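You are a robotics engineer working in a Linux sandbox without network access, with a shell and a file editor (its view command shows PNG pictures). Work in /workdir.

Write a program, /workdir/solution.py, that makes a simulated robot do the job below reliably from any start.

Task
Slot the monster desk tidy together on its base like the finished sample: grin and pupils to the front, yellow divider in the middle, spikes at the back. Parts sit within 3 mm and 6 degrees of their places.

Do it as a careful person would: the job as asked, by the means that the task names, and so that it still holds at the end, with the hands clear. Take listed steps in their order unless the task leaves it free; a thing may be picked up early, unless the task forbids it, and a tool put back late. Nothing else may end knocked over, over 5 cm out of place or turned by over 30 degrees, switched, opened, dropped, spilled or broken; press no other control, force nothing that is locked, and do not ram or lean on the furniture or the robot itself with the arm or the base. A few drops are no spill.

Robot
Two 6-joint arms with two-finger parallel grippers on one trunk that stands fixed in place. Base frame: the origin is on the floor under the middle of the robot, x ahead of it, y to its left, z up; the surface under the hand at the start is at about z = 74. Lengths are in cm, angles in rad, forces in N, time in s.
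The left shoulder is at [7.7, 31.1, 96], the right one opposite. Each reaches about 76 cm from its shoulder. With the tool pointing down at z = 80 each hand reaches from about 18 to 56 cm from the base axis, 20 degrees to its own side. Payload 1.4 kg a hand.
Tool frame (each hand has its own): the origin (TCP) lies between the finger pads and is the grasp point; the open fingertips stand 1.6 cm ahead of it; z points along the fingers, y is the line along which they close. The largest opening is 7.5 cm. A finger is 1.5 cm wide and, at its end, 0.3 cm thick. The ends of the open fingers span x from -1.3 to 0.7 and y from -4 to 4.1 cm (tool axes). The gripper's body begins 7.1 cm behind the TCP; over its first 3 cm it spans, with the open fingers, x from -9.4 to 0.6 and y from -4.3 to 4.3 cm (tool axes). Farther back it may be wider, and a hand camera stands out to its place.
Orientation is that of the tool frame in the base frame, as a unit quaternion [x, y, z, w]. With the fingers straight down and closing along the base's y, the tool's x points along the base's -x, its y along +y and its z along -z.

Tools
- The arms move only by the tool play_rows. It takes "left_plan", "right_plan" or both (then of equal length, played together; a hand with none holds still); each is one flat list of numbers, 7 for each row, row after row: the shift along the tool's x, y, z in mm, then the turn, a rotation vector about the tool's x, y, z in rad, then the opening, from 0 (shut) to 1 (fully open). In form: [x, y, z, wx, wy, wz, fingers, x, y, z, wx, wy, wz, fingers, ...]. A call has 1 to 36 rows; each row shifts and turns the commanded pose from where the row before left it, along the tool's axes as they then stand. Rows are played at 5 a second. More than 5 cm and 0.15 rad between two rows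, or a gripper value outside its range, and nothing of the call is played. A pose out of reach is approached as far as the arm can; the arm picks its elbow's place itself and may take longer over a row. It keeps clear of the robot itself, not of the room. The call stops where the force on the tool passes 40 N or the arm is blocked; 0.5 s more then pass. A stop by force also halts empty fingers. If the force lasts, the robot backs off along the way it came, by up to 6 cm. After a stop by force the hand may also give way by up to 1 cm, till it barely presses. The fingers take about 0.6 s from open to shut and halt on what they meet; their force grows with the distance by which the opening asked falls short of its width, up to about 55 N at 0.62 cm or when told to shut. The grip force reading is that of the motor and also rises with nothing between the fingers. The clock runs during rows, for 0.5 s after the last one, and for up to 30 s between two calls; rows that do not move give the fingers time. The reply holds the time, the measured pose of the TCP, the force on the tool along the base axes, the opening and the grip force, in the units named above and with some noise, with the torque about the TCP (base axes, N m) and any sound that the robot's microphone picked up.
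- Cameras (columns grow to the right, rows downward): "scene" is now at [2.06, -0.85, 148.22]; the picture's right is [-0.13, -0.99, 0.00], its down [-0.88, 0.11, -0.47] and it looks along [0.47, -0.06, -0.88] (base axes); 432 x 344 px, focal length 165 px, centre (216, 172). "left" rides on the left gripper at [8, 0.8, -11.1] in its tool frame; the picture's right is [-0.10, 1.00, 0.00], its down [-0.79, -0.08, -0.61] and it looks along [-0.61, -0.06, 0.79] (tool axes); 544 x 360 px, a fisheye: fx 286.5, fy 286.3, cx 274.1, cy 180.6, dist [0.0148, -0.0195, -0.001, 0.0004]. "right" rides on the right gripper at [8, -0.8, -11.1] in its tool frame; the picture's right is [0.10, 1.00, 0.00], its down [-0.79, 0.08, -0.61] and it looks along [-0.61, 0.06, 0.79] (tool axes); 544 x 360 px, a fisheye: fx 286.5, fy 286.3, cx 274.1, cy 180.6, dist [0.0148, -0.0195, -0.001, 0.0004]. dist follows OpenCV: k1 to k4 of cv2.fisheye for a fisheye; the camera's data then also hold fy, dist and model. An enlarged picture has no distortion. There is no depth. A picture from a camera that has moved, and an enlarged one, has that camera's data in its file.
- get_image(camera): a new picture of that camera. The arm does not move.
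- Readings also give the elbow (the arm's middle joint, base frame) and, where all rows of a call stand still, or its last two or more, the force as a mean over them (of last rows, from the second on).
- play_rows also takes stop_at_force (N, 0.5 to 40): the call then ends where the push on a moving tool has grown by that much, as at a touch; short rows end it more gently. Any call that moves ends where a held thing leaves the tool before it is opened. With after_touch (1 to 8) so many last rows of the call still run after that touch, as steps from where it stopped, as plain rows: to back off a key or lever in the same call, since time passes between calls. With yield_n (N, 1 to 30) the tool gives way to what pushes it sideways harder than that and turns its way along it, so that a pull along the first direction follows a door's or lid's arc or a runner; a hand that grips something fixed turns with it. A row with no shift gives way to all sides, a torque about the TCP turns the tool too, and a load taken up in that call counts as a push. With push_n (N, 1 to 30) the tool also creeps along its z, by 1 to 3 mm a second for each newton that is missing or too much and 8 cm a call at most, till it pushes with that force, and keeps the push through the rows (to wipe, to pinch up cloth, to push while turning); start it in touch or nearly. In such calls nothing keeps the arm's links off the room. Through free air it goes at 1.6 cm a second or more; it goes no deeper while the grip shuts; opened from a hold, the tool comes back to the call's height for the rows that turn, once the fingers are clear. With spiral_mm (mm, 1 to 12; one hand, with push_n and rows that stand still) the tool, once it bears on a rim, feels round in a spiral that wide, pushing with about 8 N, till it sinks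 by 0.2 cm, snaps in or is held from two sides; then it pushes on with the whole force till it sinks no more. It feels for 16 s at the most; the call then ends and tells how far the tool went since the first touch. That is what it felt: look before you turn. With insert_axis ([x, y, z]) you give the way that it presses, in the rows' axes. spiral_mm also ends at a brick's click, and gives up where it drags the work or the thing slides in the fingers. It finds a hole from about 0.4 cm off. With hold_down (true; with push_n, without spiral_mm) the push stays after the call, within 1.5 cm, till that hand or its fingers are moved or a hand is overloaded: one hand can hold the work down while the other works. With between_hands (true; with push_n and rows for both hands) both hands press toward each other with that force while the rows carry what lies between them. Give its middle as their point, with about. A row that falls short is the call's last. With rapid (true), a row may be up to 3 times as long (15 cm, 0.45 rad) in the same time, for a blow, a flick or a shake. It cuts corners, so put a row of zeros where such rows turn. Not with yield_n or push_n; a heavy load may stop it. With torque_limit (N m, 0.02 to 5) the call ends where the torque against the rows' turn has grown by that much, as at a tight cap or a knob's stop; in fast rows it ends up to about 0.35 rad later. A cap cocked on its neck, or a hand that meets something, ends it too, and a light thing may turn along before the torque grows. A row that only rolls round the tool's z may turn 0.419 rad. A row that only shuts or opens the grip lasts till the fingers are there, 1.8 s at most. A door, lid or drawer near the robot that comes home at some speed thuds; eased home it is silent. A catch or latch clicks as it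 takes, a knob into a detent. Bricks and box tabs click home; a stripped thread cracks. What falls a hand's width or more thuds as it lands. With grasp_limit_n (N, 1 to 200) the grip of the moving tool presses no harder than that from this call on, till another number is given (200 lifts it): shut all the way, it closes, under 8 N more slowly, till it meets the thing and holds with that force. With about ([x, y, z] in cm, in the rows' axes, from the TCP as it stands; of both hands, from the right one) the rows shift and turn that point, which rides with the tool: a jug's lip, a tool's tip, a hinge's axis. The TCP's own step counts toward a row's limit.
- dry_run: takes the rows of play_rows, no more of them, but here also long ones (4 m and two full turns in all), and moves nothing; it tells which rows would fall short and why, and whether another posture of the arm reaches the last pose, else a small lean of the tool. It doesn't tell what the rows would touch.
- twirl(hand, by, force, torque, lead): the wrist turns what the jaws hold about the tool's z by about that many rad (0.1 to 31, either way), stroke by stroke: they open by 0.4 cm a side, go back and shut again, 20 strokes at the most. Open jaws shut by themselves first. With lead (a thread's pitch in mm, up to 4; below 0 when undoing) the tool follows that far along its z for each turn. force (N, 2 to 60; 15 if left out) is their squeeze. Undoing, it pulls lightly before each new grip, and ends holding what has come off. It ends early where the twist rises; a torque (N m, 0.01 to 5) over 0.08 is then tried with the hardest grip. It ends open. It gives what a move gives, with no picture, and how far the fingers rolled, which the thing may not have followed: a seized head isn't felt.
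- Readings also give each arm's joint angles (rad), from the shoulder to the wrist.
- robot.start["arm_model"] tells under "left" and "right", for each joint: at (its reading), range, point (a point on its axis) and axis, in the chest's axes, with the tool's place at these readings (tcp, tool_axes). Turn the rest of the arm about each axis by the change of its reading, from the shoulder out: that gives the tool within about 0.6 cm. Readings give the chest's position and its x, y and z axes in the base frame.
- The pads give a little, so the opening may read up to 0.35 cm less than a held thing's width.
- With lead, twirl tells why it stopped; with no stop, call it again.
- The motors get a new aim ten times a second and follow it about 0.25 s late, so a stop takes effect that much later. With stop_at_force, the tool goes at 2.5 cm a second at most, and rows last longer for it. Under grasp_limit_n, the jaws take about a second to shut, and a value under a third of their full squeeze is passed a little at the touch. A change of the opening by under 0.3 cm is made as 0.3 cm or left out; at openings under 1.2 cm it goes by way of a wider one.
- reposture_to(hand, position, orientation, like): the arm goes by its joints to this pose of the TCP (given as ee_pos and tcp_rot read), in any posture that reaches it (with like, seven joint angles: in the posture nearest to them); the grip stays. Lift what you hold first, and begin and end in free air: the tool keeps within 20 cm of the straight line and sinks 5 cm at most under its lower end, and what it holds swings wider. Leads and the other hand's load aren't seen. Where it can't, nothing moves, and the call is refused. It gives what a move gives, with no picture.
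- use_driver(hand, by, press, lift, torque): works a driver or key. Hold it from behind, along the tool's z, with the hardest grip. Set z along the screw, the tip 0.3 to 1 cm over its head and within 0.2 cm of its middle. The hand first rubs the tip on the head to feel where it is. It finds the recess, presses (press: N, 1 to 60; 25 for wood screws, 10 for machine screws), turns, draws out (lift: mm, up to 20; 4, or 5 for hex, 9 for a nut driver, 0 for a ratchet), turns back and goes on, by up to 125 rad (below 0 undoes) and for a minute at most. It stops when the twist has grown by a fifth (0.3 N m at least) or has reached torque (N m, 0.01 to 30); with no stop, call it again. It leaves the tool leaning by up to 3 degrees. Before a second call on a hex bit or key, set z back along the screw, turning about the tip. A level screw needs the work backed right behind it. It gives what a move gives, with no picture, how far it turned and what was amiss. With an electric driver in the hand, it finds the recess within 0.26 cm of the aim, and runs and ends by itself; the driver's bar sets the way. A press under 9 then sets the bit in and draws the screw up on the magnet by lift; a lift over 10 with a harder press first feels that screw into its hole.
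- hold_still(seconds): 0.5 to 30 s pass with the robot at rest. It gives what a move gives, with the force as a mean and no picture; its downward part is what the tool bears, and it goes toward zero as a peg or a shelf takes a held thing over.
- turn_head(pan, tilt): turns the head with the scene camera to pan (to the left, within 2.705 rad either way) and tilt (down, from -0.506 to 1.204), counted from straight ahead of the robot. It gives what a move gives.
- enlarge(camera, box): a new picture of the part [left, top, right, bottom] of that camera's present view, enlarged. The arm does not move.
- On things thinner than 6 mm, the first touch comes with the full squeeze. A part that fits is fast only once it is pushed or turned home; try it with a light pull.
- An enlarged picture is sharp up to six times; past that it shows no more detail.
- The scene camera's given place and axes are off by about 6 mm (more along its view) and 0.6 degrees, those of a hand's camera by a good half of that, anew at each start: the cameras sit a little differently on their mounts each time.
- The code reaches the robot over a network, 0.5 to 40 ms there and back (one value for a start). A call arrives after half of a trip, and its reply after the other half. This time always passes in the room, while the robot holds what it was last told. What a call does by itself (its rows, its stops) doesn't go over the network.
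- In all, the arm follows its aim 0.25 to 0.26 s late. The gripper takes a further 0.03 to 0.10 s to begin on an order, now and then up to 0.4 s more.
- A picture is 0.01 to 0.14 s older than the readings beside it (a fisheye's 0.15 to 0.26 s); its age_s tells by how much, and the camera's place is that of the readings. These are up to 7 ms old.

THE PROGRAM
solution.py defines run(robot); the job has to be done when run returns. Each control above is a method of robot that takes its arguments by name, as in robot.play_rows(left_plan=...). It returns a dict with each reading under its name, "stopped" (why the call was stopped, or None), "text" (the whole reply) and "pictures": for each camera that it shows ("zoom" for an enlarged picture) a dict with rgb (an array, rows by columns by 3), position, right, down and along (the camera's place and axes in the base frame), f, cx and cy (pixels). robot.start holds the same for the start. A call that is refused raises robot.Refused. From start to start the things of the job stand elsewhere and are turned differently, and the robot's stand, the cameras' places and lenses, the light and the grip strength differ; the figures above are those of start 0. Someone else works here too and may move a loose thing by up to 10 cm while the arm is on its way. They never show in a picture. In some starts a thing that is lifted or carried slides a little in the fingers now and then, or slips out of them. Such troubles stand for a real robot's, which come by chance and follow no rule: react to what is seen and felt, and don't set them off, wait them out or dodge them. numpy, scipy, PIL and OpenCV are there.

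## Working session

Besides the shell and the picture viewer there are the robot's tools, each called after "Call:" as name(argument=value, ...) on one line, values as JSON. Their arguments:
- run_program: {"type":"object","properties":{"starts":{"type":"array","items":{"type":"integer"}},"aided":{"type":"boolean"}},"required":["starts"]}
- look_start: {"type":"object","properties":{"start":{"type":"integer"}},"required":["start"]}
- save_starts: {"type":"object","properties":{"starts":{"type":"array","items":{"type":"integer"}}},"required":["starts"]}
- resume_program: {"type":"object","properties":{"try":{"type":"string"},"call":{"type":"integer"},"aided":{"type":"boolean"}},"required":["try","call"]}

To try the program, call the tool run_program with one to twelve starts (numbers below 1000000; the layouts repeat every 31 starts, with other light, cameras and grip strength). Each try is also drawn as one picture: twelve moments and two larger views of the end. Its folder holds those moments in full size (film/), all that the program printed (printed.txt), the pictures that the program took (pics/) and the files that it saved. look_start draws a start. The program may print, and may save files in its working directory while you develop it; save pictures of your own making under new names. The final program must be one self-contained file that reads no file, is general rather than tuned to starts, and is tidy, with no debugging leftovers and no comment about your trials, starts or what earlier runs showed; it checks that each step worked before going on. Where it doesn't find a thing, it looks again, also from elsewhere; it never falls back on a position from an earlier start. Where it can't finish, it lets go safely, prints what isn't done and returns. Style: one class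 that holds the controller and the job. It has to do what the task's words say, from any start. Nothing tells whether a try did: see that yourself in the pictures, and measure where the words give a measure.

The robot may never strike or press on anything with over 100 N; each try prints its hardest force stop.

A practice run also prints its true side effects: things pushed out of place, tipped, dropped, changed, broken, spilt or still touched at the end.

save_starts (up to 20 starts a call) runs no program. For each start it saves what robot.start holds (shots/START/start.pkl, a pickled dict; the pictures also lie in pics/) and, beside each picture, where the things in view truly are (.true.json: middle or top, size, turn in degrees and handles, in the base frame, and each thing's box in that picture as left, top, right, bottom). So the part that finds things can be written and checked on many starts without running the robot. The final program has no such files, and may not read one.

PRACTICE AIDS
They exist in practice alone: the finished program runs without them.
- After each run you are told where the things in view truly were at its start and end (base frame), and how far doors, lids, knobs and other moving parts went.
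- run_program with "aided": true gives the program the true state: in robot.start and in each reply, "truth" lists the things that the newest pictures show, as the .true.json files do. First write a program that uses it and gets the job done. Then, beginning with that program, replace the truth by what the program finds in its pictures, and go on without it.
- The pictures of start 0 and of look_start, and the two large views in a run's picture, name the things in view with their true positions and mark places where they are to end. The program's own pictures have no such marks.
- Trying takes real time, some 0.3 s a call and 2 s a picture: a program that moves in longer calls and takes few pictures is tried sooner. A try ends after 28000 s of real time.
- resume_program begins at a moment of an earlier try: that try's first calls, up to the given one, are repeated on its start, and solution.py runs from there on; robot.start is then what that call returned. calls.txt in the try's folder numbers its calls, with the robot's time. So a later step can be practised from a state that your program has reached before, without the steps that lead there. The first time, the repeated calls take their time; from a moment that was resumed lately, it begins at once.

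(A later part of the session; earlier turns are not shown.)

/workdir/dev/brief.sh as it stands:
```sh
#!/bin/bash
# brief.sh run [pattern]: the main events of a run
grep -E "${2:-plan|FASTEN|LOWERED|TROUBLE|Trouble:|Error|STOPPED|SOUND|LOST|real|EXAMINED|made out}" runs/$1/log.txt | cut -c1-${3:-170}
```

```bash
cd /workdir && cat src/70_job.py src/90_tail.py
```

```text
    # ---------------------------------------------------------------- handling

    def approach(self, hand, body, grasp):
        """Brings the open fingers round a part, looking again on the way."""
        hold = self.holds([grasp], taking=True)[0]
        self.play(hand, opening=grasp.opening, still=1)
        self.travel(hand, self.backed_off(body.pose @ hold))
        for back in (4.5, 2.9) if grasp.firm else (4.5, 2.0, 0.9):
            self.steer(hand, self.backed_off(body.pose @ hold, back), min(0.2, back / 14), 2)
            if not self.look(hand, body):
                if not body.holder:
                    self.examine(body)
                raise Trouble(f"the {body.kind} is not where it was")
        if self.steer(hand, body.pose @ hold, 0.12, 3) > 0.7:
            raise Trouble(f"the {hand} hand cannot get at the {body.kind}")

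    def take(self, hand, body, grasp):
        """Picks a part up, or takes it from the other hand.

        A leaning pinch pulls the soft arm aside and cocks the panel in its stand. It is kept
        light, and the hand is brought back before it lifts.
        """
        self.approach(hand, body, grasp)
        pose, tool = body.pose, self.tool(hand)
        self.play(hand, opening=0, still=6, grasp_limit_n=LIGHT_GRIP if grasp.lean else GRIP_FORCE)
        if abs(self.arms[hand].width - grasp.width + 0.1) > 0.35 + 2 * abs(grasp.lean):
            self.play(hand, opening=grasp.opening, still=3)
            self.unsettle(body, 0.3, 3.0)
            raise Trouble(f"the {hand} hand missed the {body.kind}")
        if body.holder:
            self.release(body, self.centred(hand, pose, grasp), doubt(0.05, 0.5), hand)
            self.unsettle(body, 0.15, 1.5)
            return
        if grasp.lean:
            self.steer(hand, tool, 0.35, 2)
        self.assume(body, self.centred(hand, pose, grasp), doubt(0.04, 0.4 if grasp.firm else 1.5), hand)
        self.unsettle(body, 0.15, 1.4)
        if self.steer(hand, shift(z=LIFT) @ tool, 0.6, 3) > 1.5:
            self.release(body, pose, doubt(0.3, 4.0))
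            self.examine(body)
            raise Trouble(f"the {body.kind} sticks")
        if grasp.lean:
            self.play(hand, still=5, grasp_limit_n=GRIP_FORCE)

    def centred(self, hand, pose, grasp):
        """A part's pose once the fingers have squared it up between their pads."""
        tool = self.tool(hand)
        closing = (pose @ grasp.pose)[:3, 1]
        pose = turn(np.cross(closing, tool[:3, 1]), tool[:3, 3]) @ pose
        return shift(*tool[:3, 1] * ((tool - pose @ grasp.pose)[:3, 3] @ tool[:3, 1])) @ pose

    def carrier(self, body, pose):
        """The tool pose at which a held part has this pose."""
        return pose @ inverse(body.pose) @ self.tool(body.holder)

    def watch(self, body, cameras):
        """Sees how the held part stands now; it may have slid since the last look.

        The holding hand sees it edge on, so a watching hand has the say on where it has slid to.
        """
        for hand in cameras:
            if hand != body.holder:
                self.unsettle(body, 0.1, 0.7)
            self.look(hand, body, self.base, seeking=hand != body.holder or len(cameras) == 1)

    def post_watcher(self, body, goal, height):
        """Brings the other hand's camera to face the held part; returns the cameras to go by."""
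        hand, other = body.holder, OTHER[body.holder]
        tools = [self.carrier(body, shift(z=z) @ goal) for z in (0, height / 2, height)]
        angles = self.solve(hand, np.array(tools + [self.backed_off(tools[0])]))[0]
        points = np.vstack([place(shift(z=height / 2) @ goal, skin([body.shape.box], 2.5)),
                            place(self.base.pose, self.base.shape.box.corners + 0.1 * Z)])
        across = unit(self.carrier(body, goal)[:3, 1] * (1, 1, 0))
        path = self.way_to_view(other, points, [0.6 * Z + across, 0.6 * Z - across], others=angles)
        if path is None:
            return [hand]
        self.move(other, path)
        return [other, hand]

    def lower(self, body, goal, mouths, cameras):
        """Lowers the held part step by step till it bears on something; returns its height.

        The goal is asked for anew at each step. Above the mouth of a joint the part waits
        till it is lined up. The soft arm presses by as much as it lags behind its orders;
        that strain is taken out at the end, or the hand would spring as it lets go.
        """
        arm, hand, lag, waits = self.arms[body.holder], body.holder, 0.0, 0
        feet, strain = body.shape.box.corners * (1, 0, 0), np.zeros(6)
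        for _ in range(50):
            height = body.pose[2, 3] - goal()[2, 3]
            if lag > PRESS * (1 if np.abs(height - np.r_[mouths, 0]).min() < 0.45 else 2):
                break
            error = length(place(shift(z=height) @ goal() - body.pose, feet) * (1, 1, 0.3)).max()
            ahead = [height - mouth for mouth in mouths if mouth < height + 0.2]
            step = np.clip(0.45 * ahead[0], 0.35, 2.0) if ahead else np.clip(height, 0.6, 2.0)
            if ahead and 0.15 < ahead[0] < 0.7 and error > 0.13 and waits < 4 and cameras:
                step, waits = 0.05, waits + 1
            elif step > 0.5:
                waits = 0
            level = arm.reading[2, 3]
            path = self.line(hand, self.carrier(body, shift(z=height - step) @ goal()))
            self.move(hand, path)
            short, sunk = gap(arm_chain(hand, path[-1])[0], arm.reading), level - arm.reading[2, 3]
            if height - sunk < mouths[0] + 0.25:
                lag, strain = max(short[2] + (lag if sunk < 0.3 else min(lag, 0.2)), 0), strain + short
                self.jostle(0.02 + 0.1 * lag, 0.1 + 0.4 * lag)
            near = any(0 < height - sunk - mouth < 1.5 for mouth in mouths)
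            self.watch(body, cameras if near else cameras[:1])
        self.play(hand, self.line(hand, stepped(self.tool(hand), EASING * strain)), still=1)
        return height

    def release(self, body, pose, doubts, taker=None):
        """Lets a part go, which then settles near this pose, and draws the hand back."""
        hand, grasp = body.holder, GRASPS[body.kind][self.present_grasp(body)]
        self.play(hand, opening=self.arms[hand].width + 0.45, still=3)
        if grasp.firm:
            self.play(hand, opening=grasp.opening + 1.5 * (body.kind == "side"), still=2)
        self.assume(body, pose, doubts, taker)
        self.move(hand, self.line(hand, self.backed_off(self.tool(hand))))

    def draw_near(self, side, seat_pose):
        """Slides a base that is hard to reach towards the robot by its first, still held, side."""
        hand, ways = side.holder, np.arange(0.1, MAX_DRAG, 0.2)
        points = place(self.base.pose, skin(self.base.shape.solids, 1.0)) - ways[:, None, None] * X
        others = [body for body in self.besides(side) if body.kind not in ("base", *FURNITURE)]
        free = self.distances(points, np.zeros(points.shape[1]), others) > 1.5
        way, grip = ways[np.logical_and.accumulate(free)].max(initial=0), inverse(side.pose) @ self.base.pose
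        self.steer(hand, shift(-way) @ self.tool(hand), 0.6, 1)
        self.assume(self.base, side.pose @ grip, self.resting(0.3, 2, 0.05, 0.3)(self.base.pose))
        self.look(hand, self.base)
        self.steer(hand, self.carrier(side, seat_pose()), 0.15, 2)

    def insert(self, seat, way, body):
        """Puts the held part into its seat."""
        hand, (mouths, bearers) = body.holder, JOINTS[body.kind]

        def goal():
            return self.seat_pose(seat) @ way

        hover = mouths[0] + 3.0
        if length(gap(body.pose, goal())[:2]) > 2:
            self.look(hand, body)
            self.travel(hand, self.carrier(body, shift(z=hover) @ goal()))
        cameras = self.post_watcher(body, goal(), hover)
        self.unsettle(body, 0.3, 2.0)
        self.watch(body, cameras)
        for _ in range(5):
            if self.base.support < 0.3 and len(self.base.spots) > 60 or not all(map(self.occupant, bearers)):
                raise Trouble(f"what should bear the {body.kind} is out of place")
            if self.lower(body, goal, mouths, cameras) < 0.15 * (1 + mouths[-1]):
                break
            self.move(hand, self.line(hand, shift(z=2.5) @ self.tool(hand)))
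            self.jostle(0.15, 1.0)
            for bearer in bearers:
                self.look(hand, self.misfit(bearer).body)
            self.watch(body, cameras[::-1])
        else:
            raise Trouble(f"the {body.kind} does not go in")
        if self.base.pose[0, 3] > HANDY_X and len(self.assembly()) == 1:
            self.draw_near(body, goal)
        self.release(body, body.pose, doubt(0.12, (4.0 if body.kind == "side" else 1.5, 1.5, 1.5)))
        seen = [self.look(camera, body) and body.support > 0.55 for camera in cameras]
        if not all(seen) or not self.occupant(seat):
            self.examine(body)
        if self.occupant(seat):
            self.fasten(body, self.base.pose @ SEATS[seat][1] @ way, SEATED_DOUBT)

    def set_down(self, pose, rest, body):
        """Leaves the held part on the board at a pose, from which it settles into its rest."""
        hand = body.holder
        self.look(hand, body)
        self.travel(hand, self.carrier(body, shift(z=LIFT) @ pose))
        self.lower(body, lambda: pose, (0.3,), [])
        self.release(body, rest, self.resting(0.4, 5, 0.05, 1.5)(rest))
        if not self.look(hand, body):
            self.examine(body)

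    def hand_over(self, grasp, body):
        """Passes the held panel to the other hand, which takes it by this grasp."""
        giver = body.holder
        self.look(giver, body)
        pose = self.meeting(body, giver, inverse(body.pose) @ self.tool(giver), grasp)
        if pose is None:
            raise Trouble("the hands cannot meet")
        self.travel(giver, self.carrier(body, pose))
        self.unsettle(body, 0.2, 2.0)
        self.look(giver, body)
        self.take(OTHER[giver], body, grasp)

    def carry_out(self, moves):
        """Makes the cheapest of these moves; tells whether there was a possible one."""
        move = min(moves, key=lambda move: move.cost, default=Record(cost=np.inf))
        if np.isinf(move.cost):
            return False
        self.park(OTHER[move.hand])
        if not move.body.holder:
            self.take(move.hand, move.body, move.grasp)
        move.action(move.body)
        return True

    def put_away(self, body):
        """Leaves a part on a free spot of the board, if that can be done."""
        ends = [left for left, _ in self.stopovers(body)]
        self.carry_out([self.cheapest(body, self.origin(body), ends)])

    # ---------------------------------------------------------------- the job

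    def survey(self):
        """Looks the table over with the head and checks what is known; returns that view."""
        for hand in sorted(HANDS, key=lambda hand: bool(self.load(hand))):
            self.park(hand)
        self.read(self.robot.turn_head(pan=0.0, tilt=1.05))
        view = self.head_view(WORK_AREA[:3, 3], (64, 124))
        if self.base:
            self.follow_base(view)
            self.review(view)
        else:
            self.find_set_up(view)
        return view

    def calibrate(self, hand):
        """Learns an arm's errors from a view of the base and of its own fingertips."""
        points = place(self.base.pose, 1.2 * self.base.shape.box.corners + Z)
        path = self.way_to_view(hand, points, [(-1, HANDS[hand], 1.6)], margin=3.9)
        if path is not None:
            self.move(hand, path)
        view = self.hand_view(hand, points, 360)
        self.observe(view)
        self.fit(view, [self.arms[hand].gripper])
        self.park(hand)

    def seek(self, kind):
        """Looks for missing parts where the head sees a hint of them, then all over."""
        sweep = [(x, y, 1) for x in (0, 18, -18, 36, -36) for y in (11, -9)]
        self.look_for(kind, [*self.hints(self.survey(), kind)[:4], *place(self.board.pose, sweep)])

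    def advance(self, seat):
        """Makes one move towards filling a seat."""
        kind, fit = SEATS[seat][0], self.misfit(seat)
        if fit.distance < 1.5 and not fit.body.holder:
            self.examine(fit.body)
            if self.occupant(seat):
                return
        if self.missing(kind):
            self.seek(kind)
        fit = self.misfit(seat)
        bodies = [fit.body] if fit.distance < 3 else self.loose(kind)
        if not self.carry_out([self.plan(body, seat) for body in bodies]):
            for body in filter(None, map(self.load, HANDS)):
                self.put_away(body)
            raise Trouble(f"no {kind} can be brought to its place")

    def shut_in(self, eye):
        """Whether an eye will be hard to fetch once the panels are in their seats."""
        bodies = self.bodies
        self.bodies = [body for body in bodies if body.kind not in PANEL_COLOURS] + [
            Record(kind=kind, shape=SHAPES[kind], pose=self.base.pose @ pose, holder=None)
            for kind, pose in SEATS.values() if kind != "eye"]
        cost, self.bodies = self.plan(eye, "left eye").cost, bodies
        return cost > 12

    def fetch_eyes(self):
        """Brings eyes out from behind the base while that can still be done."""
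        for eye in self.loose("eye"):
            if eye.pose[0, 3] > self.base.pose[0, 3] and self.shut_in(eye):
                self.put_away(eye)

    def confirm(self):
        """Checks the finished tidy from the front, once from each side."""
        points = place(self.base.pose, SHAPES["sample"].box.corners)
        for side in (1, -1):
            view = self.view_of(points, [self.base.pose[:3, :3] @ (0.5 * side, -1, 1)], 300)
            self.jostle(0.05, 0.3)
            self.review(view)

    def open_seats(self):
        return [seat for seat in SEATS if not self.base or not self.occupant(seat)]

    def work(self):
        """Takes stock, fills the open seats in turn and checks the result."""
        view = self.survey()
        if not self.base:
            self.find_set_up(self.view_of(place(WORK_AREA, SHAPES["board"].box.corners), [Z], 360))
        if not self.base:
            raise Trouble("the base was not found")
        spots = self.hints(view, "eye")[:3]
        if not self.calibrated:
            for hand in HANDS:
                self.calibrate(hand)
            self.calibrated = True
        self.look_for("eye", spots)
        if self.missing("eye"):
            self.seek("eye")
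        for _ in range(MAX_MOVES):
            if not self.open_seats():
                self.confirm()
            if not self.open_seats():
                return
            seat = self.open_seats()[0]
            if SEATS[seat][0] != "eye" and not any(map(self.load, HANDS)):
                self.fetch_eyes()
            self.advance(seat)
            if self.occupant(seat):
                self.setbacks = 0
        raise Trouble("the parts do not stay in their places")

    def run(self):
        """Does the job, starting afresh after each setback, and leaves the hands empty and clear."""
        troubles = (Trouble, self.robot.Refused, np.linalg.LinAlgError)
        for _ in range(MAX_ATTEMPTS):
            try:
                self.work()
                break
            except troubles as trouble:
                print(f"Setback: {trouble}.")
                self.setbacks += 1
        for hand in HANDS:
            with contextlib.suppress(*troubles):
                if self.load(hand):
                    self.put_away(self.load(hand))
            with contextlib.suppress(*troubles):
                self.park(hand)
        left = self.open_seats()
        print(f"Not done: {', '.join(left)}." if left else "The desk tidy is complete.")


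def run(robot):
    DeskTidyJob(robot).run()
```

```bash
cd /workdir && cat src/40_survey.py && cat dev/harness.py
```

```text
    # ---------------------------------------------------------------- finding things

    def head_view(self, middle, size):
        """Enlarged head pictures of an area of the table, joined into one view from above."""
        picture = self.read(self.robot.get_image(camera="scene"))["pictures"]["scene"]
        head, (height, width) = self.camera_pose(picture), picture["rgb"].shape[:2]
        lens = Record(pose=head, focal=picture["f"], centre=np.array([picture["cx"], picture["cy"]]))
        above = Record(pose=frame(-Y, -X, -Z, head[:3, 3]), centre=np.zeros(2),
                       focal=MAP_SCALE * (head[2, 3] - BOARD_Z))
        extent = (np.array(size[::-1]) * MAP_SCALE).astype(int)
        above.centre = extent / 2 - self.project(above, [*middle[:2], BOARD_Z])
        grid = np.stack(np.meshgrid(*(np.arange(count) + 0.5 for count in extent)), axis=-1)
        ground = self.unproject(above, grid, BOARD_Z)
        rays = (self.project(lens, ground) - lens.centre) / lens.focal
        mosaic = np.float32(self.sample(picture["rgb"], rays * lens.focal + lens.centre - 0.5))
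        tile = np.array([0.54, 0.43]) * lens.focal
        pixels = rays.reshape(-1, 2) * lens.focal + lens.centre
        low, high = np.percentile(pixels, (1, 99), axis=0)
        starts = [np.linspace(a, b - c, int(np.ceil((b - a) / c - 0.1)))
                  for a, b, c in zip(low, high, tile)]
        for corner in itertools.product(*starts):
            corner = np.clip(corner, 0, (width, height) - tile - 0.01)
            reply = self.robot.enlarge(camera="scene", box=[*corner, *(corner + tile)])
            zoom = self.read(reply)["pictures"]["zoom"]
            spots = rays * zoom["f"] + (zoom["cx"] - 0.5, zoom["cy"] - 0.5)
            covered = ((spots > 0) & (spots < np.array(zoom["rgb"].shape[1::-1]) - 1)).all(axis=-1)
            sharp = self.sample(zoom["rgb"], spots, cv2.INTER_CUBIC)[covered]
            if covered.any():
                mosaic[covered] = sharp * np.median((mosaic[covered] + 1) / (sharp + 1.0))
        return self.make_view("scene", mosaic, above.focal, above.centre, above.pose)

    def covered(self, view, bodies, margin):
        """The pixels that these bodies fill, with a margin in pixels."""
        mask = np.zeros(view.label.shape, np.uint8)
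        for body in bodies:
            for piece in body.shape.solids:
                pixels = self.project(view, place(body.pose, piece.corners))
                cv2.fillConvexPoly(mask, cv2.convexHull(np.round(pixels).astype(np.int32)), 1)
        return cv2.dilate(mask, np.ones((2 * margin + 1,) * 2, np.uint8)) > 0

    def blobs(self, view, mask, height):
        """Where the larger patches of a mask lie if they are at that height, the largest first."""
        mask = cv2.morphologyEx(mask.astype(np.uint8), cv2.MORPH_OPEN, np.ones((3, 3), np.uint8))
        _, _, stats, centres = cv2.connectedComponentsWithStats(mask)
        spots = self.unproject(view, centres[1:], height)
        areas = stats[1:, 4] * ((spots - view.pose[:3, 3]) @ view.pose[:3, 2] / view.focal) ** 2
        return [spots[i] for i in np.argsort(-areas)[:8] if areas[i] > 4]

    def guesses(self, view, body, rests, spot, radius):
        """Scored poses of a body near a spot, one for each way of resting and heading."""
        pixel = length(view.pose[:3, 3] - spot) / view.focal
        pitch = max(radius / 28, 2 * pixel)
        line = np.arange(-radius, radius + pitch / 2, pitch)
        offsets, found = np.stack(np.meshgrid(line, line, [0]), axis=-1).reshape(-1, 3), []
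        for rest in rests:
            body.pose = shift(*(spot - place(rest, body.shape.middle))[:2]) @ rest
            edges = self.outline(view, body, alone=radius > 4)
            if len(edges) > 12:
                share, edges = min(1, len(edges) / 30), edges[::len(edges) // 90 + 1]
                pixels, normals, flow = self.trace(view, body.pose, edges)
                moved = pixels + np.moveaxis(flow[..., :3] @ rest[:3, :3].T @ offsets.T, -1, 0)
                score = self.nearness(view, edges, moved, normals, max(2.0, pitch / pixel))
                found.append((share * score.max(), shift(*offsets[score.argmax()]) @ body.pose))
        return found

    def discover(self, view, body, guesses, doubts, trials=4, least=0.5):
        """Fits the best guesses in turn and keeps the one that the view bears out best."""
        before, results = self.snapshot(), []
        for _, pose in sorted(guesses, key=lambda guess: -guess[0])[:trials]:
            self.assume(body, pose, doubts(pose))
            self.fit(view, [body])
            merit = (body.support - 0.35) * np.sqrt(len(body.spots))
            results.append((merit, body.support, pose, self.snapshot()))
            self.restore(before, view)
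        merit, support, pose, after = max(results, key=lambda result: result[0], default=[0] * 4)
        if support < least or merit < 1.5:
            return False
        body.anchor, body.holder, body.support = pose, None, support
        self.bodies.append(body)
        self.restore(after, view)
        return True

    @staticmethod
    def headings(rest, step, end=360):
        return [turn(Z * (angle - 90) * DEGREE) @ rest for angle in np.arange(0, end, step)]

    @staticmethod
    def resting(cm, degrees, sink=0.03, lean=0.3):
        """The doubts of a thing that rests on something level, as a function of its pose."""
        return lambda pose: np.kron(np.eye(2), np.abs(pose[:3, :3].T)) @ doubt(
            (cm, cm, sink), (lean, lean, degrees))

    def find_set_up(self, view):
        """Finds the sample, the panels in their stands, the base and the board."""
        upright, known = shift(z=BOARD_Z), [body.kind for body in self.bodies]
        colours = {"sample": ORANGE, **PANEL_COLOURS}
        for kind in ("sample", "side", "side", "spiked", "divider", "face"):
            if kind in known:
                known.remove(kind)
                continue
            body = self.new_body(kind)
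            free = ~self.covered(view, self.landmarks(), 3)
            rests = self.headings(upright, 10, 360 if kind in ("sample", "face") else 180)
            spots = self.blobs(view, (view.label == colours[kind]) & free, BOARD_Z + 5)[:3]
            guesses = [guess for spot in spots for guess in self.guesses(
                view, body, rests, spot, 10 if kind == "sample" else 5)]
            if self.discover(view, body, guesses, self.resting(0.6, 5)) and kind != "sample":
                stand = self.new_body("stand")
                self.assume(stand, body.pose, doubt(0.1, 0.5))
                self.bodies.append(stand)
        if self.bodies and not self.base:
            base = self.new_body("base")
            spot = np.mean([body.pose[:3, 3] for body in self.bodies], axis=0)
            rests = self.headings(turn(-Z * np.pi / 2) @ upright, 10, 180)
            guesses = self.guesses(view, base, rests, spot, 22)
            if self.discover(view, base, guesses, self.resting(0.8, 5, 0.01, 0.05)):
                self.base, self.board = base, self.new_body("board")
                self.assume(self.board, base.pose, doubt((1.5, 1.5, 0.01), (0.02, 0.02, 0.5)))
                self.bodies.append(self.board)
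                self.fit(view, self.landmarks())
                self.fit(view, [self.board])
                self.bodies.append(Record(kind="room", shape=SHAPES["room"], holder=None, slot=None,
                                          anchor=self.board.pose, pose=self.board.pose))

    def follow_base(self, view):
        """Finds the base again, with all that stands on it, should it have been moved."""
        before = self.snapshot()
        for cm in (0.02, 1.5, 5, 5, 5, 5):
            self.jostle(cm, 3 * cm)
            self.fit(view, self.assembly())
            if self.base.support > 0.5:
                return
            self.restore(before, view)
        raise Trouble("the base is not to be seen")

    def white_spots(self, view, known, scale):
        """Where pale patches lie that are small in every direction, the likeliest first."""
        blue, free = view.image[..., 2], np.float32(~known)
        nearby, share = (cv2.blur(image, (int(4 * scale),) * 2) for image in (blue * free, free))
        blue = np.where(known, nearby / (share + 1e-3), blue)
        bar = np.eye(int(4.2 * scale) | 1, dtype=np.uint8)
        level = np.ones((1, int(5.5 * scale) | 1), np.uint8)
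        ground = np.max([cv2.morphologyEx(blue, cv2.MORPH_OPEN, way)
                         for way in (bar, bar[::-1], level, level.T)], axis=0)
        contrast = (blue + 20) / (ground + 20) - 1
        white = np.uint8((view.label == GREY) & (contrast > 0.06) & ~known)
        white = cv2.morphologyEx(white, cv2.MORPH_OPEN, np.ones((int(0.5 * scale) + 1,) * 2, np.uint8))
        _, patches, stats, centres = cv2.connectedComponentsWithStats(white)
        found = [(contrast[patches == i].mean() * min(area / 5, 1), i)
                 for i, area in enumerate(stats[:, 4] / scale ** 2) if i and 1 < area < 30]
        return [self.unproject(view, centres[i], BOARD_Z + 1.2) for _, i in sorted(found, reverse=True)]

    def hints(self, view, kind):
        """Spots near the board at which the view shows what may be an unknown part of this kind."""
        scale = view.focal * max(-view.pose[2, 2], 0.3) / (view.pose[2, 3] - BOARD_Z)
        if kind == "eye":
            known = self.landmarks() + self.named("eye") + self.grippers()
            spots = self.white_spots(view, self.covered(view, known, int(0.7 * scale)), scale)
        else:
            known = self.covered(view, self.named("sample", kind), int(0.7 * scale))
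            spots = self.blobs(view, (view.label == PANEL_COLOURS[kind]) & ~known, BOARD_Z + 2)
        return [spot for spot in spots
                if (np.abs(place(inverse(self.board.pose), spot)) < (54, 24, 9)).all()]

    def floor_heights(self, spot, margin):
        """The heights of the surfaces within a margin of a spot."""
        outside = (np.abs(place(inverse(self.board.pose), spot)) - self.board.shape.high)[:2].max()
        return [height for height, there in ((BOARD_Z, outside < margin), (TABLE_Z, outside > -margin))
                if there]

    @staticmethod
    def grounded(body, pose, height):
        """The pose, raised or lowered till the body touches a level surface."""
        lowest = place(pose, np.vstack([piece.corners for piece in body.shape.solids]))[:, 2].min()
        return shift(z=height - lowest) @ pose

    def pupil_seen(self, view, eye):
        """Turns an eye's estimate so that its pupil is where the view shows it, if it does."""
        facing = unit(place(inverse(eye.pose), view.pose[:3, 3]) - EYE_MIDDLE * Z)[1]
        ring = np.array([(np.cos(a), 0, np.sin(a)) for a in np.arange(12) * np.pi / 6])
        middle = np.array([0, np.sign(facing) * EYE_THICKNESS / 2, 1.44])
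        points = place(eye.pose, middle + np.vstack([0.45 * ring, 1.05 * ring]))
        if abs(facing) < 0.3 or self.hidden(points, view.pose[:3, 3], self.bodies + self.grippers()).sum() > 6:
            return False
        inner, outer = self.sample(view.image, self.project(view, points).reshape(2, -1, 2))[..., 1]
        if (np.mean(inner < 0.9 * outer) > 0.6) != (facing < 0):
            self.assume(eye, eye.pose @ HALF_TURN, doubt(0.1, 2), eye.holder)
        return True

    def make_out(self, view, kind):
        """A so far unknown part of this kind that a close view shows, or None."""
        ways, radius, doubts = ((EYE_RESTS, 1.6, self.resting(0.3, 8, 0.05, 1.5)) if kind == "eye"
                                else (PANEL_RESTS, 3.9, self.resting(0.7, 8, 0.7, 8)))
        for spot in self.hints(view, kind)[:2]:
            body = self.new_body(kind)
            rests = [self.grounded(body, pose, height) for height in self.floor_heights(spot, 1.5)
                     for way in ways for pose in self.headings(way, 15)]
            if self.discover(view, body, self.guesses(view, body, rests, spot, radius), doubts, 10, 0.6):
                return body
        return None

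    def look_for(self, kind, spots):
        """Looks closely at one spot after another till no part of this kind is missing."""
        box = SHAPES[kind].radius * block((-1, 1), (-1, 1), (0, 0.3)).corners
        for spot in spots:
            if not self.missing(kind):
                break
            if all(length(body.pose[:3, 3] - spot) > 3.5 for body in self.named(kind)):
                view = self.view_of(spot + 0.6 * box, [(-0.5, 0, 1)], 300)
                self.observe(view)
                body = self.make_out(view, kind)
                if body:
                    self.examine(body)

    def missing(self, kind):
        return len(self.named(kind)) < sum(name == kind for name, _ in SEATS.values())

    def examine(self, body):
        """Looks at a part from two sides; one that is not there is forgotten."""
        self.unsettle(body, 0.15, 2.0)
        seen = False
        for axis in (1,) if body.kind == "eye" else (1, 0):
            way = body.pose[:3, axis]
            view = self.view_of(place(body.pose, body.shape.box.corners), [Z + way, Z - way])
            self.observe(view, body)
            seen |= body.support > 0.55 and (body.kind != "eye" or self.pupil_seen(view, body))
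        if not seen:
            self.forget(body)

    def review(self, view):
        """Folds a view in and examines each part that it does not bear out."""
        self.observe(view)
        for body in [body for body in self.named("eye", *PANEL_COLOURS)
                     if not body.holder and len(body.spots) > 20 and body.support < 0.5]:
            self.examine(body)

    def view_of(self, points, towards, least=200):
        """Brings a hand's camera to where it sees these points, and takes a picture."""
        for hand in sorted(HANDS, key=lambda hand: (bool(self.load(hand)), -HANDS[hand] * points[0, 1])):
            self.park(OTHER[hand])
            path = self.way_to_view(hand, points, towards, (20, 25, 33, 44))
            if path is not None:
                self.move(hand, path)
                return self.hand_view(hand, points, least)
        raise Trouble("no camera can be brought to look")

import pickle,time,traceback,os
np.set_printoptions(precision=2,suppress=True,linewidth=250)
def mmdeg(g): return np.r_[g[:3]*10,g[3:]/DEGREE]
class Counter:
    def __init__(s,r): s.r=r; s.n=0; s.start=r.start; s.Refused=r.Refused
    def __getattr__(s,k):
        def call(**kw): s.n+=1; return getattr(s.r,k)(**kw)
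        return call
class Dev(DeskTidyJob):
    n=0; truth=None; t0=time.time(); pics=True; seen={}
    def log(s,*a):
        with open('log.txt','a') as f: print(f"{s.readings['t']:6.1f} #{s.robot.n}",*a,file=f)
    def read(s,reply):
        r=super().read(reply)
        if reply.get('truth'):
            s.truth=reply['truth']
            with open('truth.txt','a') as f: print(s.readings['t'],str(s.truth),file=f)
        if reply.get('stopped'): s.log('STOPPED',reply['stopped'],reply['text'][:200].split('\nleft_ee')[0].replace('\n',' '))
        for l in reply.get('text','').split('\n'):
            if 'sound' in l or 'heard' in l or 'thud' in l or 'click' in l: s.log('SOUND',l)
        return r
    def play(s,hand,path=(),opening=None,still=0,**o):
        a=s.arms[hand]; q0=a.angles.copy(); r=super().play(hand,path,opening,still,**o)
        if s.rel is not None and not len(path): s.log('SPRING',mmdeg(gap(s.rel,a.reading)).round(1)); s.rel=None
        with open('raw.pkl','ab') as f: pickle.dump((s.robot.n,hand,q0,np.reshape(path,(-1,6)),a.angles.copy(),s.readings[hand+'_joint angles'],s.readings[hand+'_wrist_force'],bool(s.low)),f)
        return r
    def save(s,view,tag='',bodies=None):
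        s.n+=1
        if s.pics:
            im=overlay(s,view,bodies,scale=1); cv2.putText(im,f"{s.n} t{s.readings['t']:.0f} {view.holder} {tag}",(4,34),0,.55,(0,0,255),1); cv2.imwrite(f"o{s.n:03d}.jpg",im)
    def observe(s,view,focus=None):
        p0=view.pose.copy(); f0=focus.pose.copy() if focus else None
        pre=pickle.dumps(({k:v for k,v in s.__dict__.items() if k not in('robot','low')},view,focus)) if focus else None
        ok=super().observe(view,focus); s.save(view); g=gap(p0,view.pose)
        if focus and (focus.support<0.55 or length(gap(f0,focus.pose)*np.r_[1,1,1,5,5,5])>0.8): open(f'ob{s.n}.pkl','wb').write(pre)
        s.log('    look',s.n,view.holder,f"cam {length(g[:3])*10:.1f}mm {length(g[3:])/DEGREE:.2f}d",' '.join(f"{b.kind[:3]}{'*' if b is focus else ''}:{len(b.spots)}/{b.support:.2f}" for b in s.bodies if b.kind not in('board',) and len(getattr(b,'spots',[]))>5),f"d{mmdeg(gap(np.eye(4),inverse(f0)@focus.pose)).round(1)}" if focus else '','' if ok else 'LOST')
        return ok
    def find_set_up(s,view):
        super().find_set_up(view); s.save(view); s.log('parts',[b.kind for b in s.bodies])
    def work(s):
        try: super().work()
        except Trouble as e: s.log('TROUBLE',e); checkpoint(s); raise
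    def advance(s,seat):
        checkpoint(s); s.log('ADVANCE',seat); super().advance(seat)
        s.log('SEATS',' '.join(f"{k}:{m.distance*10:.1f}mm/{m.angle/DEGREE:.1f}d" for k in SEATS for m in [s.misfit(k)] if m.distance<3))
    def fasten(s,body,pose,doubts):
        s.log('FASTEN',body.kind,mmdeg(gap(np.eye(4),inverse(pose)@body.pose)).round(1)); super().fasten(body,pose,doubts)
    def plan(s,body,seat):
        t=time.process_time(); m=super().plan(body,seat)
        s.log('plan',body.kind,body.holder,body.pose[:3,3].round(1),f"{m.cost:.2f}",*((m.hand,m.grasp.pose[:3,2:].T.ravel(),'w',round(m.grasp.width,1),'lean',round(m.grasp.lean/DEGREE),m.action.func.__name__) if np.isfinite(m.cost) else ()),f"cpu {time.process_time()-t:.1f}"); return m
    def examine(s,body):
        super().examine(body); s.log('EXAMINED',body.kind,place(body.pose,body.shape.middle).round(1),'z',body.pose[:3,2],'y',body.pose[:3,1],'' if any(b is body for b in s.bodies) else 'FORGOTTEN')
    def make_out(s,view,kind):
        t=time.process_time(); pickle.dump(({k:v for k,v in s.__dict__.items() if k not in('robot','low')},view),open(f'mo{s.robot.n}.pkl','wb')) if kind!='eye' else 0
        b=super().make_out(view,kind); s.save(view); s.log('made out',kind,s.n,b and (b.pose[:3,3].round(1),round(b.support,2)),f"cpu {time.process_time()-t:.1f}"); return b
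    def put_away(s,body):
        s.log('PUT AWAY',body.kind); super().put_away(body); s.log('put at',body.pose[:3,3],body.pose[:3,2])
    def steer(s,hand,goal,tolerance=0.1,tries=3):
        r=super().steer(hand,goal,tolerance,tries); s.log('    steer',hand,f"{r:.2f}/{tolerance:.2f}"); return r
    def take(s,hand,body,grasp):
        super().take(hand,body,grasp); s.log('TAKEN',hand,s.arms[hand].width,s.readings[hand+'_gripper_force'],f'rise {s.arms[hand].reading[2,3]-s.lv:.2f}')
    def approach(s,hand,body,grasp):
        super().approach(hand,body,grasp); s.lv=s.arms[hand].reading[2,3]
    def lower(s,body,goal,mouths,cameras):
        s.low=(body,goal); r=super().lower(body,goal,mouths,cameras); s.low=None; s.log('LOWERED',f"{r*10:.1f}mm",'F',s.readings[body.holder+'_wrist_force'],'now',mmdeg(gap(np.eye(4),inverse(goal())@body.pose)).round(1)); return r
    def release(s,body,pose,doubts,taker=None):
        s.rel=s.arms[body.holder].reading.copy(); super().release(body,pose,doubts,taker)
    low=None; rel=None
    def watch(s,body,cameras):
        super().watch(body,cameras)
        if s.low: s.log('  off',mmdeg(gap(np.eye(4),inverse(s.low[1]())@body.pose)).round(1),'F',s.readings[body.holder+'_wrist_force'],'w',s.arms[body.holder].width)
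def checkpoint(j):
    d={k:v for k,v in j.__dict__.items() if k not in('robot','low')}; pickle.dump(d,open(f'ck{j.robot.n}.pkl','wb'))
def resume(robot,path):
    j=Dev.__new__(Dev); j.__dict__=pickle.load(open(path,'rb')); j.robot=Counter(robot); j.robot.n=int(path.split('ck')[-1][:-4]); return j
def run(robot):
    j=resume(robot,RESUME) if RESUME else Dev(Counter(robot))
    try: experiment(j)
    except Exception: j.log(traceback.format_exc()); print('EXC',traceback.format_exc()[-200:])
    j.log('real',round(time.time()-j.t0),'cpu',round(time.process_time()))
RESUME=None
```

```bash
cd /workdir && dev/brief.sh 037_start97 "plan [dsfe]|TAKEN|TROUBLE|FASTEN|EXAM|STOPPED|SEATS|SOUND|PUT" 170 | tail -45
```

```text
 540.8 #331 plan divider None [50.3 12.7 76.3] inf cpu 21.5
 540.8 #331 TROUBLE no divider can be brought to its place
 584.2 #344 EXAMINED divider [50.4 12.1 79.8] z [ 0. -0.  1.] y [-1.   -0.01  0.  ] 
 584.2 #344 plan eye None [50.8 -5.  75. ] 2.11 left [ 0.    0.5  -0.87  0.   -0.67  2.47] w 3.4 lean 0 insert cpu 0.2
 584.2 #344 plan face None [45.8 -5.4 74.9] 1.13 right [-0.77  0.   -0.64  0.15  0.    6.83] w 0.6 lean 0 insert cpu 0.1
 611.1 #357 TAKEN right 0.53 34.1 rise 3.68
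 666.5 #412 FASTEN face [-0.3  0.5  0.1  0.3 -0.  -0.1]
 666.5 #412 SEATS right side:0.2mm/0.1d left side:0.5mm/0.1d divider:0.2mm/0.5d spikes:0.5mm/0.2d face:0.0mm/0.0d
 666.5 #412 plan eye None [ 38.3 -35.9  74.2] 2.50 right [ 0.   0.  -1.   0.   0.   2.2] w 1.6 lean 0 set_down cpu 4.2
 666.5 #412 plan eye None [50.8 -5.  75. ] 1.00 left [ 0.    0.5  -0.87  0.   -0.67  2.47] w 3.4 lean 0 insert cpu 0.1
 699.5 #426 TAKEN left 3.29 38.1 rise 4.07
 740.9 #464 FASTEN eye [ 0.5  0.3  0.5  0.2  0.2 -1.2]
 740.9 #464 SEATS right side:0.1mm/0.0d left side:0.7mm/0.1d divider:0.2mm/0.2d spikes:0.4mm/0.1d face:0.5mm/0.3d left eye:0.0mm/0.0d
 740.9 #464 plan eye None [ 38.4 -35.9  74.2] 1.49 right [ 0.    0.71 -0.71  0.   -0.95  2.25] w 3.4 lean 0 insert cpu 0.1
 768.9 #478 TAKEN right 3.29 37.6 rise 3.39
 898.0 #596 STOPPED stopped in row 2 (right hand): the arm was blocked; the commanded pose is now the measured one t: 898.0
 899.4 #597 TROUBLE the right hand was stopped on its way
 927.1 #611 EXAMINED divider [50.5 12.2 80.3] z [-0.01  0.    1.  ] y [-1.    0.01 -0.01] 
 927.1 #611 plan eye right [ 18.6 -46.7  99.4] 1.55 right [-0.    0.87 -0.5   0.   -0.69  1.7 ] w 3.4 lean 0 insert cpu 0.0
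1040.4 #725 STOPPED stopped in row 2 (right hand): the arm was blocked; the commanded pose is now the measured one t: 1040.4
1041.7 #726 TROUBLE the right hand was stopped on its way
1054.5 #736 plan eye right [ 18.6 -46.5  99.2] 1.96 right [-0.    0.87 -0.5   0.   -0.69  1.7 ] w 3.4 lean 0 insert cpu 0.0
1153.0 #840 STOPPED stopped in row 2 (right hand): the arm was blocked; the commanded pose is now the measured one t: 1153.0
1154.3 #841 TROUBLE the right hand was stopped on its way
1167.0 #851 plan eye right [ 18.3 -46.6  99.2] 2.49 right [-0.    0.87 -0.5   0.   -0.69  1.7 ] w 3.4 lean 0 insert cpu 0.0
1254.5 #958 STOPPED stopped in row 2 (right hand): the arm was blocked; the commanded pose is now the measured one t: 1254.5
1255.8 #959 TROUBLE the right hand was stopped on its way
1268.6 #969 plan eye right [ 18.7 -46.6  99.2] 4.54 right [-0.    0.87 -0.5   0.   -0.69  1.7 ] w 3.4 lean 0 insert cpu 2.6
1350.2 #1076 STOPPED stopped in row 2 (right hand): the arm was blocked; the commanded pose is now the measured one t: 1350.2
1351.6 #1077 TROUBLE the right hand was stopped on its way
1364.3 #1087 plan eye right [ 18.5 -46.6  99.3] 0.86 right [-0.    0.87 -0.5   0.   -0.69  1.7 ] w 3.4 lean 0 insert cpu 0.0
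1448.2 #1197 STOPPED stopped in row 2 (right hand): the arm was blocked; the commanded pose is now the measured one t: 1448.2
1449.5 #1198 TROUBLE the right hand was stopped on its way
1462.3 #1208 plan eye right [ 18.7 -46.5  99.2] 4.92 right [-0.    0.87 -0.5   0.   -0.69  1.7 ] w 3.4 lean 0 insert cpu 2.7
1546.8 #1315 STOPPED stopped in row 2 (right hand): the arm was blocked; the commanded pose is now the measured one t: 1546.8
1548.2 #1316 TROUBLE the right hand was stopped on its way
1562.7 #1327 plan eye right [ 18.2 -46.3  99.3] 2.60 right [-0.    0.87 -0.5   0.   -0.69  1.7 ] w 3.4 lean 0 insert cpu 0.0
1655.8 #1431 STOPPED stopped in row 2 (right hand): the arm was blocked; the commanded pose is now the measured one t: 1655.8
1657.1 #1432 TROUBLE the right hand was stopped on its way
1670.4 #1435 TROUBLE the right hand was stopped on its way
1673.8 #1444 plan eye right [ 18.  -46.4  98.5] 4.57 right [-0.    0.87 -0.5   0.   -0.69  1.7 ] w 3.4 lean 0 insert cpu 3.5
1773.8 #1557 STOPPED stopped in row 2 (right hand): the arm was blocked; the commanded pose is now the measured one t: 1773.8
1775.1 #1558 TROUBLE the right hand was stopped on its way
1786.3 #1561 TROUBLE the right hand was stopped on its way
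1786.3 #1561 PUT AWAY eye
```

```bash
cd /workdir && awk '$1>=765 && $1<=900' runs/037_start97/log.txt | cut -c1-200 | head -130 | awk 'NR<60 || NR>110'
```

```text
 768.9 #478     steer right 0.33/0.60
 768.9 #478 TAKEN right 3.29 37.6 rise 3.39
 768.9 #479     look 216 right cam 0.1mm 0.07d sam:93/0.83 eye*:62/0.71 d[-0.1 -2.1  1.2 -0.5  0.1  0.2] 
 788.6 #483     look 217 left cam 2.3mm 0.43d sam:504/0.70 sid:131/0.82 sid:129/0.98 spi:130/0.98 div:111/0.52 fac:100/0.76 bas:209/0.75 eye*:51/0.86 eye:75/1.00 d[-0.3 -0.1 -2.4 -7.1 -0.2  0.4] 
 788.6 #484     look 218 right cam 0.9mm 0.13d sid:77/0.94 sid:49/0.98 spi:83/0.92 div:51/1.00 fac:250/0.78 bas:27/0.93 eye:58/0.60 eye:75/0.97  
 792.5 #486     look 219 left cam 0.1mm 0.02d sam:484/0.68 sid:131/0.85 sid:118/0.98 spi:131/0.98 div:111/0.32 fac:99/0.71 bas:209/0.74 eye*:50/0.88 eye:75/1.00 d[ 0.1  0.9  0.3 -1.1 -0.   0.1] 
 792.5 #487     look 220 right cam 0.8mm 0.09d sid:75/0.93 sid:48/1.00 spi:70/0.94 div:43/0.14 fac:239/0.85 bas:16/0.94 eye:57/0.61 eye:75/0.81  
 792.5 #487   off [-0.9  2.1 25.3 -1.2  0.1 -0.3] F [0.2, 0.7, 0.8] w 3.29
 796.3 #489     look 221 left cam 0.2mm 0.09d sam:485/0.65 sid:131/0.83 sid:118/0.98 spi:133/0.99 div:111/0.39 fac:99/0.75 bas:209/0.74 eye*:49/0.86 eye:75/1.00 d[ 0.  -0.2  0.1  0.3 -0.1  0.2] 
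 796.3 #490     look 222 right cam 0.2mm 0.06d sid:77/0.92 sid:51/0.96 spi:66/0.94 div:42/0.14 fac:267/0.88 bas:26/0.96 eye:58/0.62 eye:75/0.73  
 796.3 #490   off [-0.4  1.  21.2  0.2 -0.2 -0.2] F [1.3, 1.1, -0.7] w 3.29
 799.0 #492     look 223 left cam 0.2mm 0.03d sam:486/0.66 sid:131/0.83 sid:118/0.98 spi:134/0.98 div:111/0.32 fac:91/0.80 bas:210/0.74 eye*:48/0.90 eye:75/1.00 d[-0.   0.1  0.3  0.3 -0.   0.1] 
 799.0 #493     look 224 right cam 0.1mm 0.05d sid:77/0.92 sid:55/0.98 spi:58/0.95 div:41/0.15 fac:289/0.91 bas:40/0.93 eye:58/0.69 eye:75/0.73  
 799.0 #493   off [ 1.   0.4 17.5  0.8 -0.   0.4] F [0.8, 1.6, 0.7] w 3.29
 802.2 #495     look 225 left cam 0.2mm 0.03d sam:488/0.67 sid:131/0.82 sid:118/0.98 spi:134/0.99 div:111/0.40 fac:99/0.78 bas:210/0.74 eye*:48/0.90 eye:75/1.00 d[ 0.  -0.4  0.1 -0.  -0.   0.1] 
 802.2 #496     look 226 right cam 0.6mm 0.09d sid:78/0.92 sid:52/0.98 spi:65/0.92 div:42/0.17 fac:272/0.89 bas:29/0.97 eye:56/0.70 eye:75/0.75  
 802.2 #496   off [-1.1 -0.4 20.7  0.5  0.3  0.3] F [-1.4, -0.4, -0.4] w 3.27
 804.9 #498     look 227 left cam 0.1mm 0.01d sam:484/0.69 sid:131/0.84 sid:118/0.98 spi:135/0.98 div:111/0.34 fac:90/0.81 bas:208/0.74 eye*:49/0.84 eye:75/1.00 d[-0.  -0.1  0.1 -0.1 -0.   0.1] 
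 804.9 #499     look 228 right cam 0.4mm 0.08d sid:79/0.94 sid:53/0.96 spi:64/0.94 div:44/0.20 fac:288/0.95 bas:33/0.97 eye:56/0.66 eye:75/0.83  
 804.9 #499   off [-2.  -0.9 18.  -0.1  0.   0.2] F [1.8, 2.2, -0.8] w 3.27
 808.0 #501     look 229 left cam 0.1mm 0.01d sam:481/0.69 sid:128/0.82 sid:118/0.98 spi:135/0.98 div:111/0.33 fac:86/0.81 bas:210/0.74 eye*:47/0.83 eye:75/1.00 d[ 0.  -0.7 -1.3 -0.6 -0.1  0.2] 
 808.0 #502     look 230 right cam 1.3mm 0.19d sid:80/0.94 sid:55/0.96 spi:66/0.92 div:42/0.17 fac:297/0.88 bas:44/0.89 eye:57/0.63 eye:75/0.79  
 808.0 #502   off [-1.5 -1.1 15.9 -0.7 -0.   0.1] F [0.3, -0.4, -0.1] w 3.27
 811.2 #504     look 231 left cam 0.1mm 0.07d sam:479/0.77 sid:127/0.84 sid:118/0.98 spi:134/0.97 div:111/0.39 fac:86/0.88 bas:210/0.74 eye*:49/0.88 eye:73/1.00 d[ 0.   0.5  0.1  0.1 -0.   0.1] 
 811.2 #505     look 232 right cam 0.2mm 0.03d sid:80/0.93 sid:54/0.96 spi:62/0.92 div:42/0.14 fac:289/0.91 bas:36/0.94 eye:56/0.57 eye:75/0.81  
 811.2 #505   off [-0.8  0.6 15.4 -0.   0.1  0. ] F [0.0, 0.4, 1.4] w 3.27
 813.7 #507     look 233 left cam 0.2mm 0.02d sam:479/0.77 sid:127/0.80 sid:118/0.99 spi:135/0.98 div:111/0.39 fac:87/0.75 bas:208/0.74 eye*:49/0.90 eye:74/0.99 d[ 0.   0.1  0.   0.1 -0.1  0.1] 
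 813.7 #508     look 234 right cam 0.2mm 0.03d sid:78/0.92 sid:54/0.96 spi:62/0.92 div:41/0.12 fac:289/0.94 bas:34/0.94 eye:56/0.59 eye:75/0.79  
 813.7 #508   off [-0.7  1.1 15.3  0.4  0.2  0.1] F [-0.1, 0.8, 0.9] w 3.27
 816.3 #510     look 235 left cam 0.2mm 0.01d sam:480/0.76 sid:127/0.80 sid:119/0.99 spi:135/0.98 div:111/0.34 fac:87/0.78 bas:208/0.74 eye*:49/0.92 eye:74/0.99 d[ 0.  -0.1 -0.3 -0.  -0.1  0.1] 
 816.3 #511     look 236 right cam 0.3mm 0.04d sid:76/0.93 sid:54/0.94 spi:60/0.93 div:41/0.15 fac:289/0.93 bas:34/0.97 eye:57/0.63 eye:75/0.75  
 816.3 #511   off [-0.7  1.1 15.3  0.4  0.2  0.1] F [-0.2, 1.4, 2.6] w 3.27
 819.6 #513     look 237 left cam 0.1mm 0.02d sam:482/0.76 sid:127/0.82 sid:119/0.98 spi:135/0.98 div:111/0.36 fac:87/0.83 bas:208/0.74 eye*:49/0.90 eye:74/0.99 d[ 0.   0.2 -0.5  0.1 -0.1  0.1] 
 819.6 #514     look 238 right cam 0.0mm 0.02d sid:78/0.94 sid:55/0.96 spi:57/0.93 div:42/0.12 fac:288/0.94 bas:36/0.94 eye:57/0.61 eye:75/0.77  
 819.6 #514   off [-0.1  0.7 15.2  0.1 -0.   0.3] F [-0.1, -0.2, 1.9] w 3.27
 822.2 #516     look 239 left cam 0.2mm 0.00d sam:483/0.78 sid:127/0.76 sid:118/0.99 spi:135/0.99 div:111/0.39 fac:87/0.74 bas:208/0.74 eye*:50/0.88 eye:74/1.00 d[ 0.1  0.7  0.4 -0.1 -0.   0.1] 
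 822.2 #517     look 240 right cam 1.0mm 0.15d sid:78/0.94 sid:54/0.96 spi:57/0.91 div:41/0.10 fac:289/0.91 bas:34/0.97 eye:57/0.63 eye:75/0.88  
 822.2 #517   off [-0.2  1.2 15.3  0.1 -0.1 -0.1] F [0.5, 0.8, 1.2] w 3.27
 824.7 #519     look 241 left cam 0.1mm 0.02d sam:479/0.77 sid:126/0.75 sid:118/0.99 spi:135/0.99 div:111/0.37 fac:87/0.72 bas:208/0.74 eye*:49/0.90 eye:74/1.00 d[-0.  -0.9 -0.8  0.  -0.1  0.1] 
 824.7 #520     look 242 right cam 0.9mm 0.12d sid:77/0.95 sid:54/0.94 spi:57/0.93 div:42/0.17 fac:292/0.93 bas:36/0.81 eye:57/0.61 eye:75/0.77  
 824.7 #520   off [-0.1  1.1 15.   0.1 -0.1 -0. ] F [0.1, 0.0, 2.9] w 3.27
 827.2 #522     look 243 left cam 0.2mm 0.00d sam:482/0.77 sid:127/0.77 sid:119/0.99 spi:136/0.96 div:111/0.34 fac:87/0.75 bas:208/0.74 eye*:48/0.83 eye:74/0.99 d[ 0.   0.1 -0.1  0.1 -0.1  0.1] 
 827.2 #523     look 244 right cam 0.2mm 0.04d sid:76/0.93 sid:53/0.96 spi:57/0.95 div:41/0.12 fac:289/0.96 bas:32/0.84 eye:58/0.64 eye:75/0.79  
 827.2 #523   off [-0.2  1.4 15.1  0.6  0.3 -0.2] F [-0.3, 0.5, 4.0] w 3.27
 830.4 #525     look 245 left cam 0.1mm 0.00d sam:483/0.77 sid:127/0.77 sid:119/0.98 spi:136/0.97 div:111/0.34 fac:87/0.82 bas:208/0.74 eye*:49/0.82 eye:74/0.99 d[ 0.   0.3 -0.   0.1 -0.   0.1] 
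 830.4 #526     look 246 right cam 0.2mm 0.06d sid:77/0.92 sid:53/0.94 spi:57/0.95 div:41/0.12 fac:288/0.94 bas:33/0.85 eye:58/0.64 eye:75/0.84  
 830.4 #526   off [-0.3  1.5 15.2  0.5  0.2 -0.1] F [-0.8, -0.9, 2.1] w 3.27
 833.5 #528     look 247 left cam 0.1mm 0.01d sam:482/0.80 sid:126/0.75 sid:119/0.99 spi:136/0.97 div:111/0.34 fac:87/0.72 bas:208/0.74 eye*:49/0.86 eye:74/0.99 d[ 0.   0.  -0.2 -0.1 -0.1  0.1] 
 833.5 #529     look 248 right cam 0.2mm 0.06d sid:76/0.92 sid:53/0.96 spi:57/0.95 div:41/0.10 fac:287/0.95 bas:32/0.81 eye:58/0.64 eye:75/0.83  
 833.5 #529   off [-0.2  1.6 15.   0.4  0.3 -0. ] F [-0.3, -0.6, 4.5] w 3.27
 836.6 #531     look 249 left cam 0.1mm 0.01d sam:482/0.76 sid:127/0.76 sid:119/0.99 spi:136/0.97 div:111/0.37 fac:87/0.77 bas:208/0.74 eye*:49/0.86 eye:75/0.99 d[ 0.   0.5  0.2  0.  -0.   0.1] 
 836.6 #532     look 250 right cam 0.4mm 0.08d sid:77/0.92 sid:53/0.94 spi:57/0.93 div:41/0.12 fac:287/0.92 bas:32/0.84 eye:58/0.64 eye:75/0.87  
 836.6 #532   off [-0.3  1.6 15.1  0.4  0.2 -0.1] F [-1.7, -1.5, 3.1] w 3.27
 839.1 #534     look 251 left cam 0.1mm 0.01d sam:483/0.75 sid:126/0.75 sid:119/0.99 spi:136/0.97 div:111/0.36 fac:87/0.78 bas:208/0.74 eye*:49/0.84 eye:75/1.00 d[ 0.  -0.2 -0.   0.  -0.   0.1] 
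 839.1 #535     look 252 right cam 0.6mm 0.10d sid:76/0.93 sid:53/0.94 spi:57/0.93 div:41/0.12 fac:289/0.93 bas:32/0.75 eye:58/0.60 eye:75/0.77  
 839.1 #535   off [-0.3  1.7 15.1  0.5  0.2 -0. ] F [-2.4, -3.6, 4.7] w 3.27
 841.5 #537     look 253 left cam 0.2mm 0.01d sam:483/0.78 sid:126/0.71 sid:119/0.99 spi:135/0.97 div:111/0.34 fac:87/0.68 bas:208/0.75 eye*:50/0.80 eye:75/1.00 d[ 0.1  0.6  0.4  0.1 -0.   0.1] 
 841.5 #538     look 254 right cam 1.0mm 0.16d sid:76/0.92 sid:52/0.96 spi:58/0.95 div:41/0.12 fac:279/0.90 bas:29/0.90 eye:58/0.62 eye:75/0.87  
 841.5 #538   off [-0.6  1.9 15.1  0.4  0.  -0. ] F [-2.6, -2.6, 5.0] w 3.27
 891.7 #591     look 289 left cam 0.0mm 0.01d sam:483/0.78 sid:126/0.76 sid:118/0.98 spi:136/0.96 div:111/0.33 fac:87/0.79 bas:208/0.74 eye*:48/0.73 eye:75/0.99 d[-0.  -0.   0.1 -0.8  0.  -0. ] 
 891.7 #592     look 290 right cam 0.5mm 0.09d sid:65/0.97 sid:51/0.94 spi:57/0.95 div:42/0.10 fac:257/0.90 bas:23/0.83 eye:56/0.71 eye:75/0.75  
 891.7 #592   off [-2.9  1.3 15.5 -0.6  0.9 -0.3] F [-1.3, 2.1, 12.8] w 3.27
 894.7 #594     look 291 left cam 0.1mm 0.00d sam:487/0.79 sid:126/0.78 sid:118/0.99 spi:136/0.98 div:111/0.33 fac:88/0.78 bas:208/0.74 eye*:48/0.77 eye:75/0.99 d[-0.   0.   0.1 -0.2 -0.  -0. ] 
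 894.7 #595     look 292 right cam 0.4mm 0.10d sid:63/0.90 sid:52/0.92 spi:55/0.82 div:42/0.14 fac:243/0.94 bas:20/0.85 eye:56/0.62 eye:75/0.87  
 894.7 #595   off [-2.7  1.5 15.5  0.5  1.  -0.1] F [-0.8, 2.5, 11.7] w 3.27
 898.0 #596 STOPPED stopped in row 2 (right hand): the arm was blocked; the commanded pose is now the measured one t: 898.0
 899.4 #597 TROUBLE the right hand was stopped on its way
```

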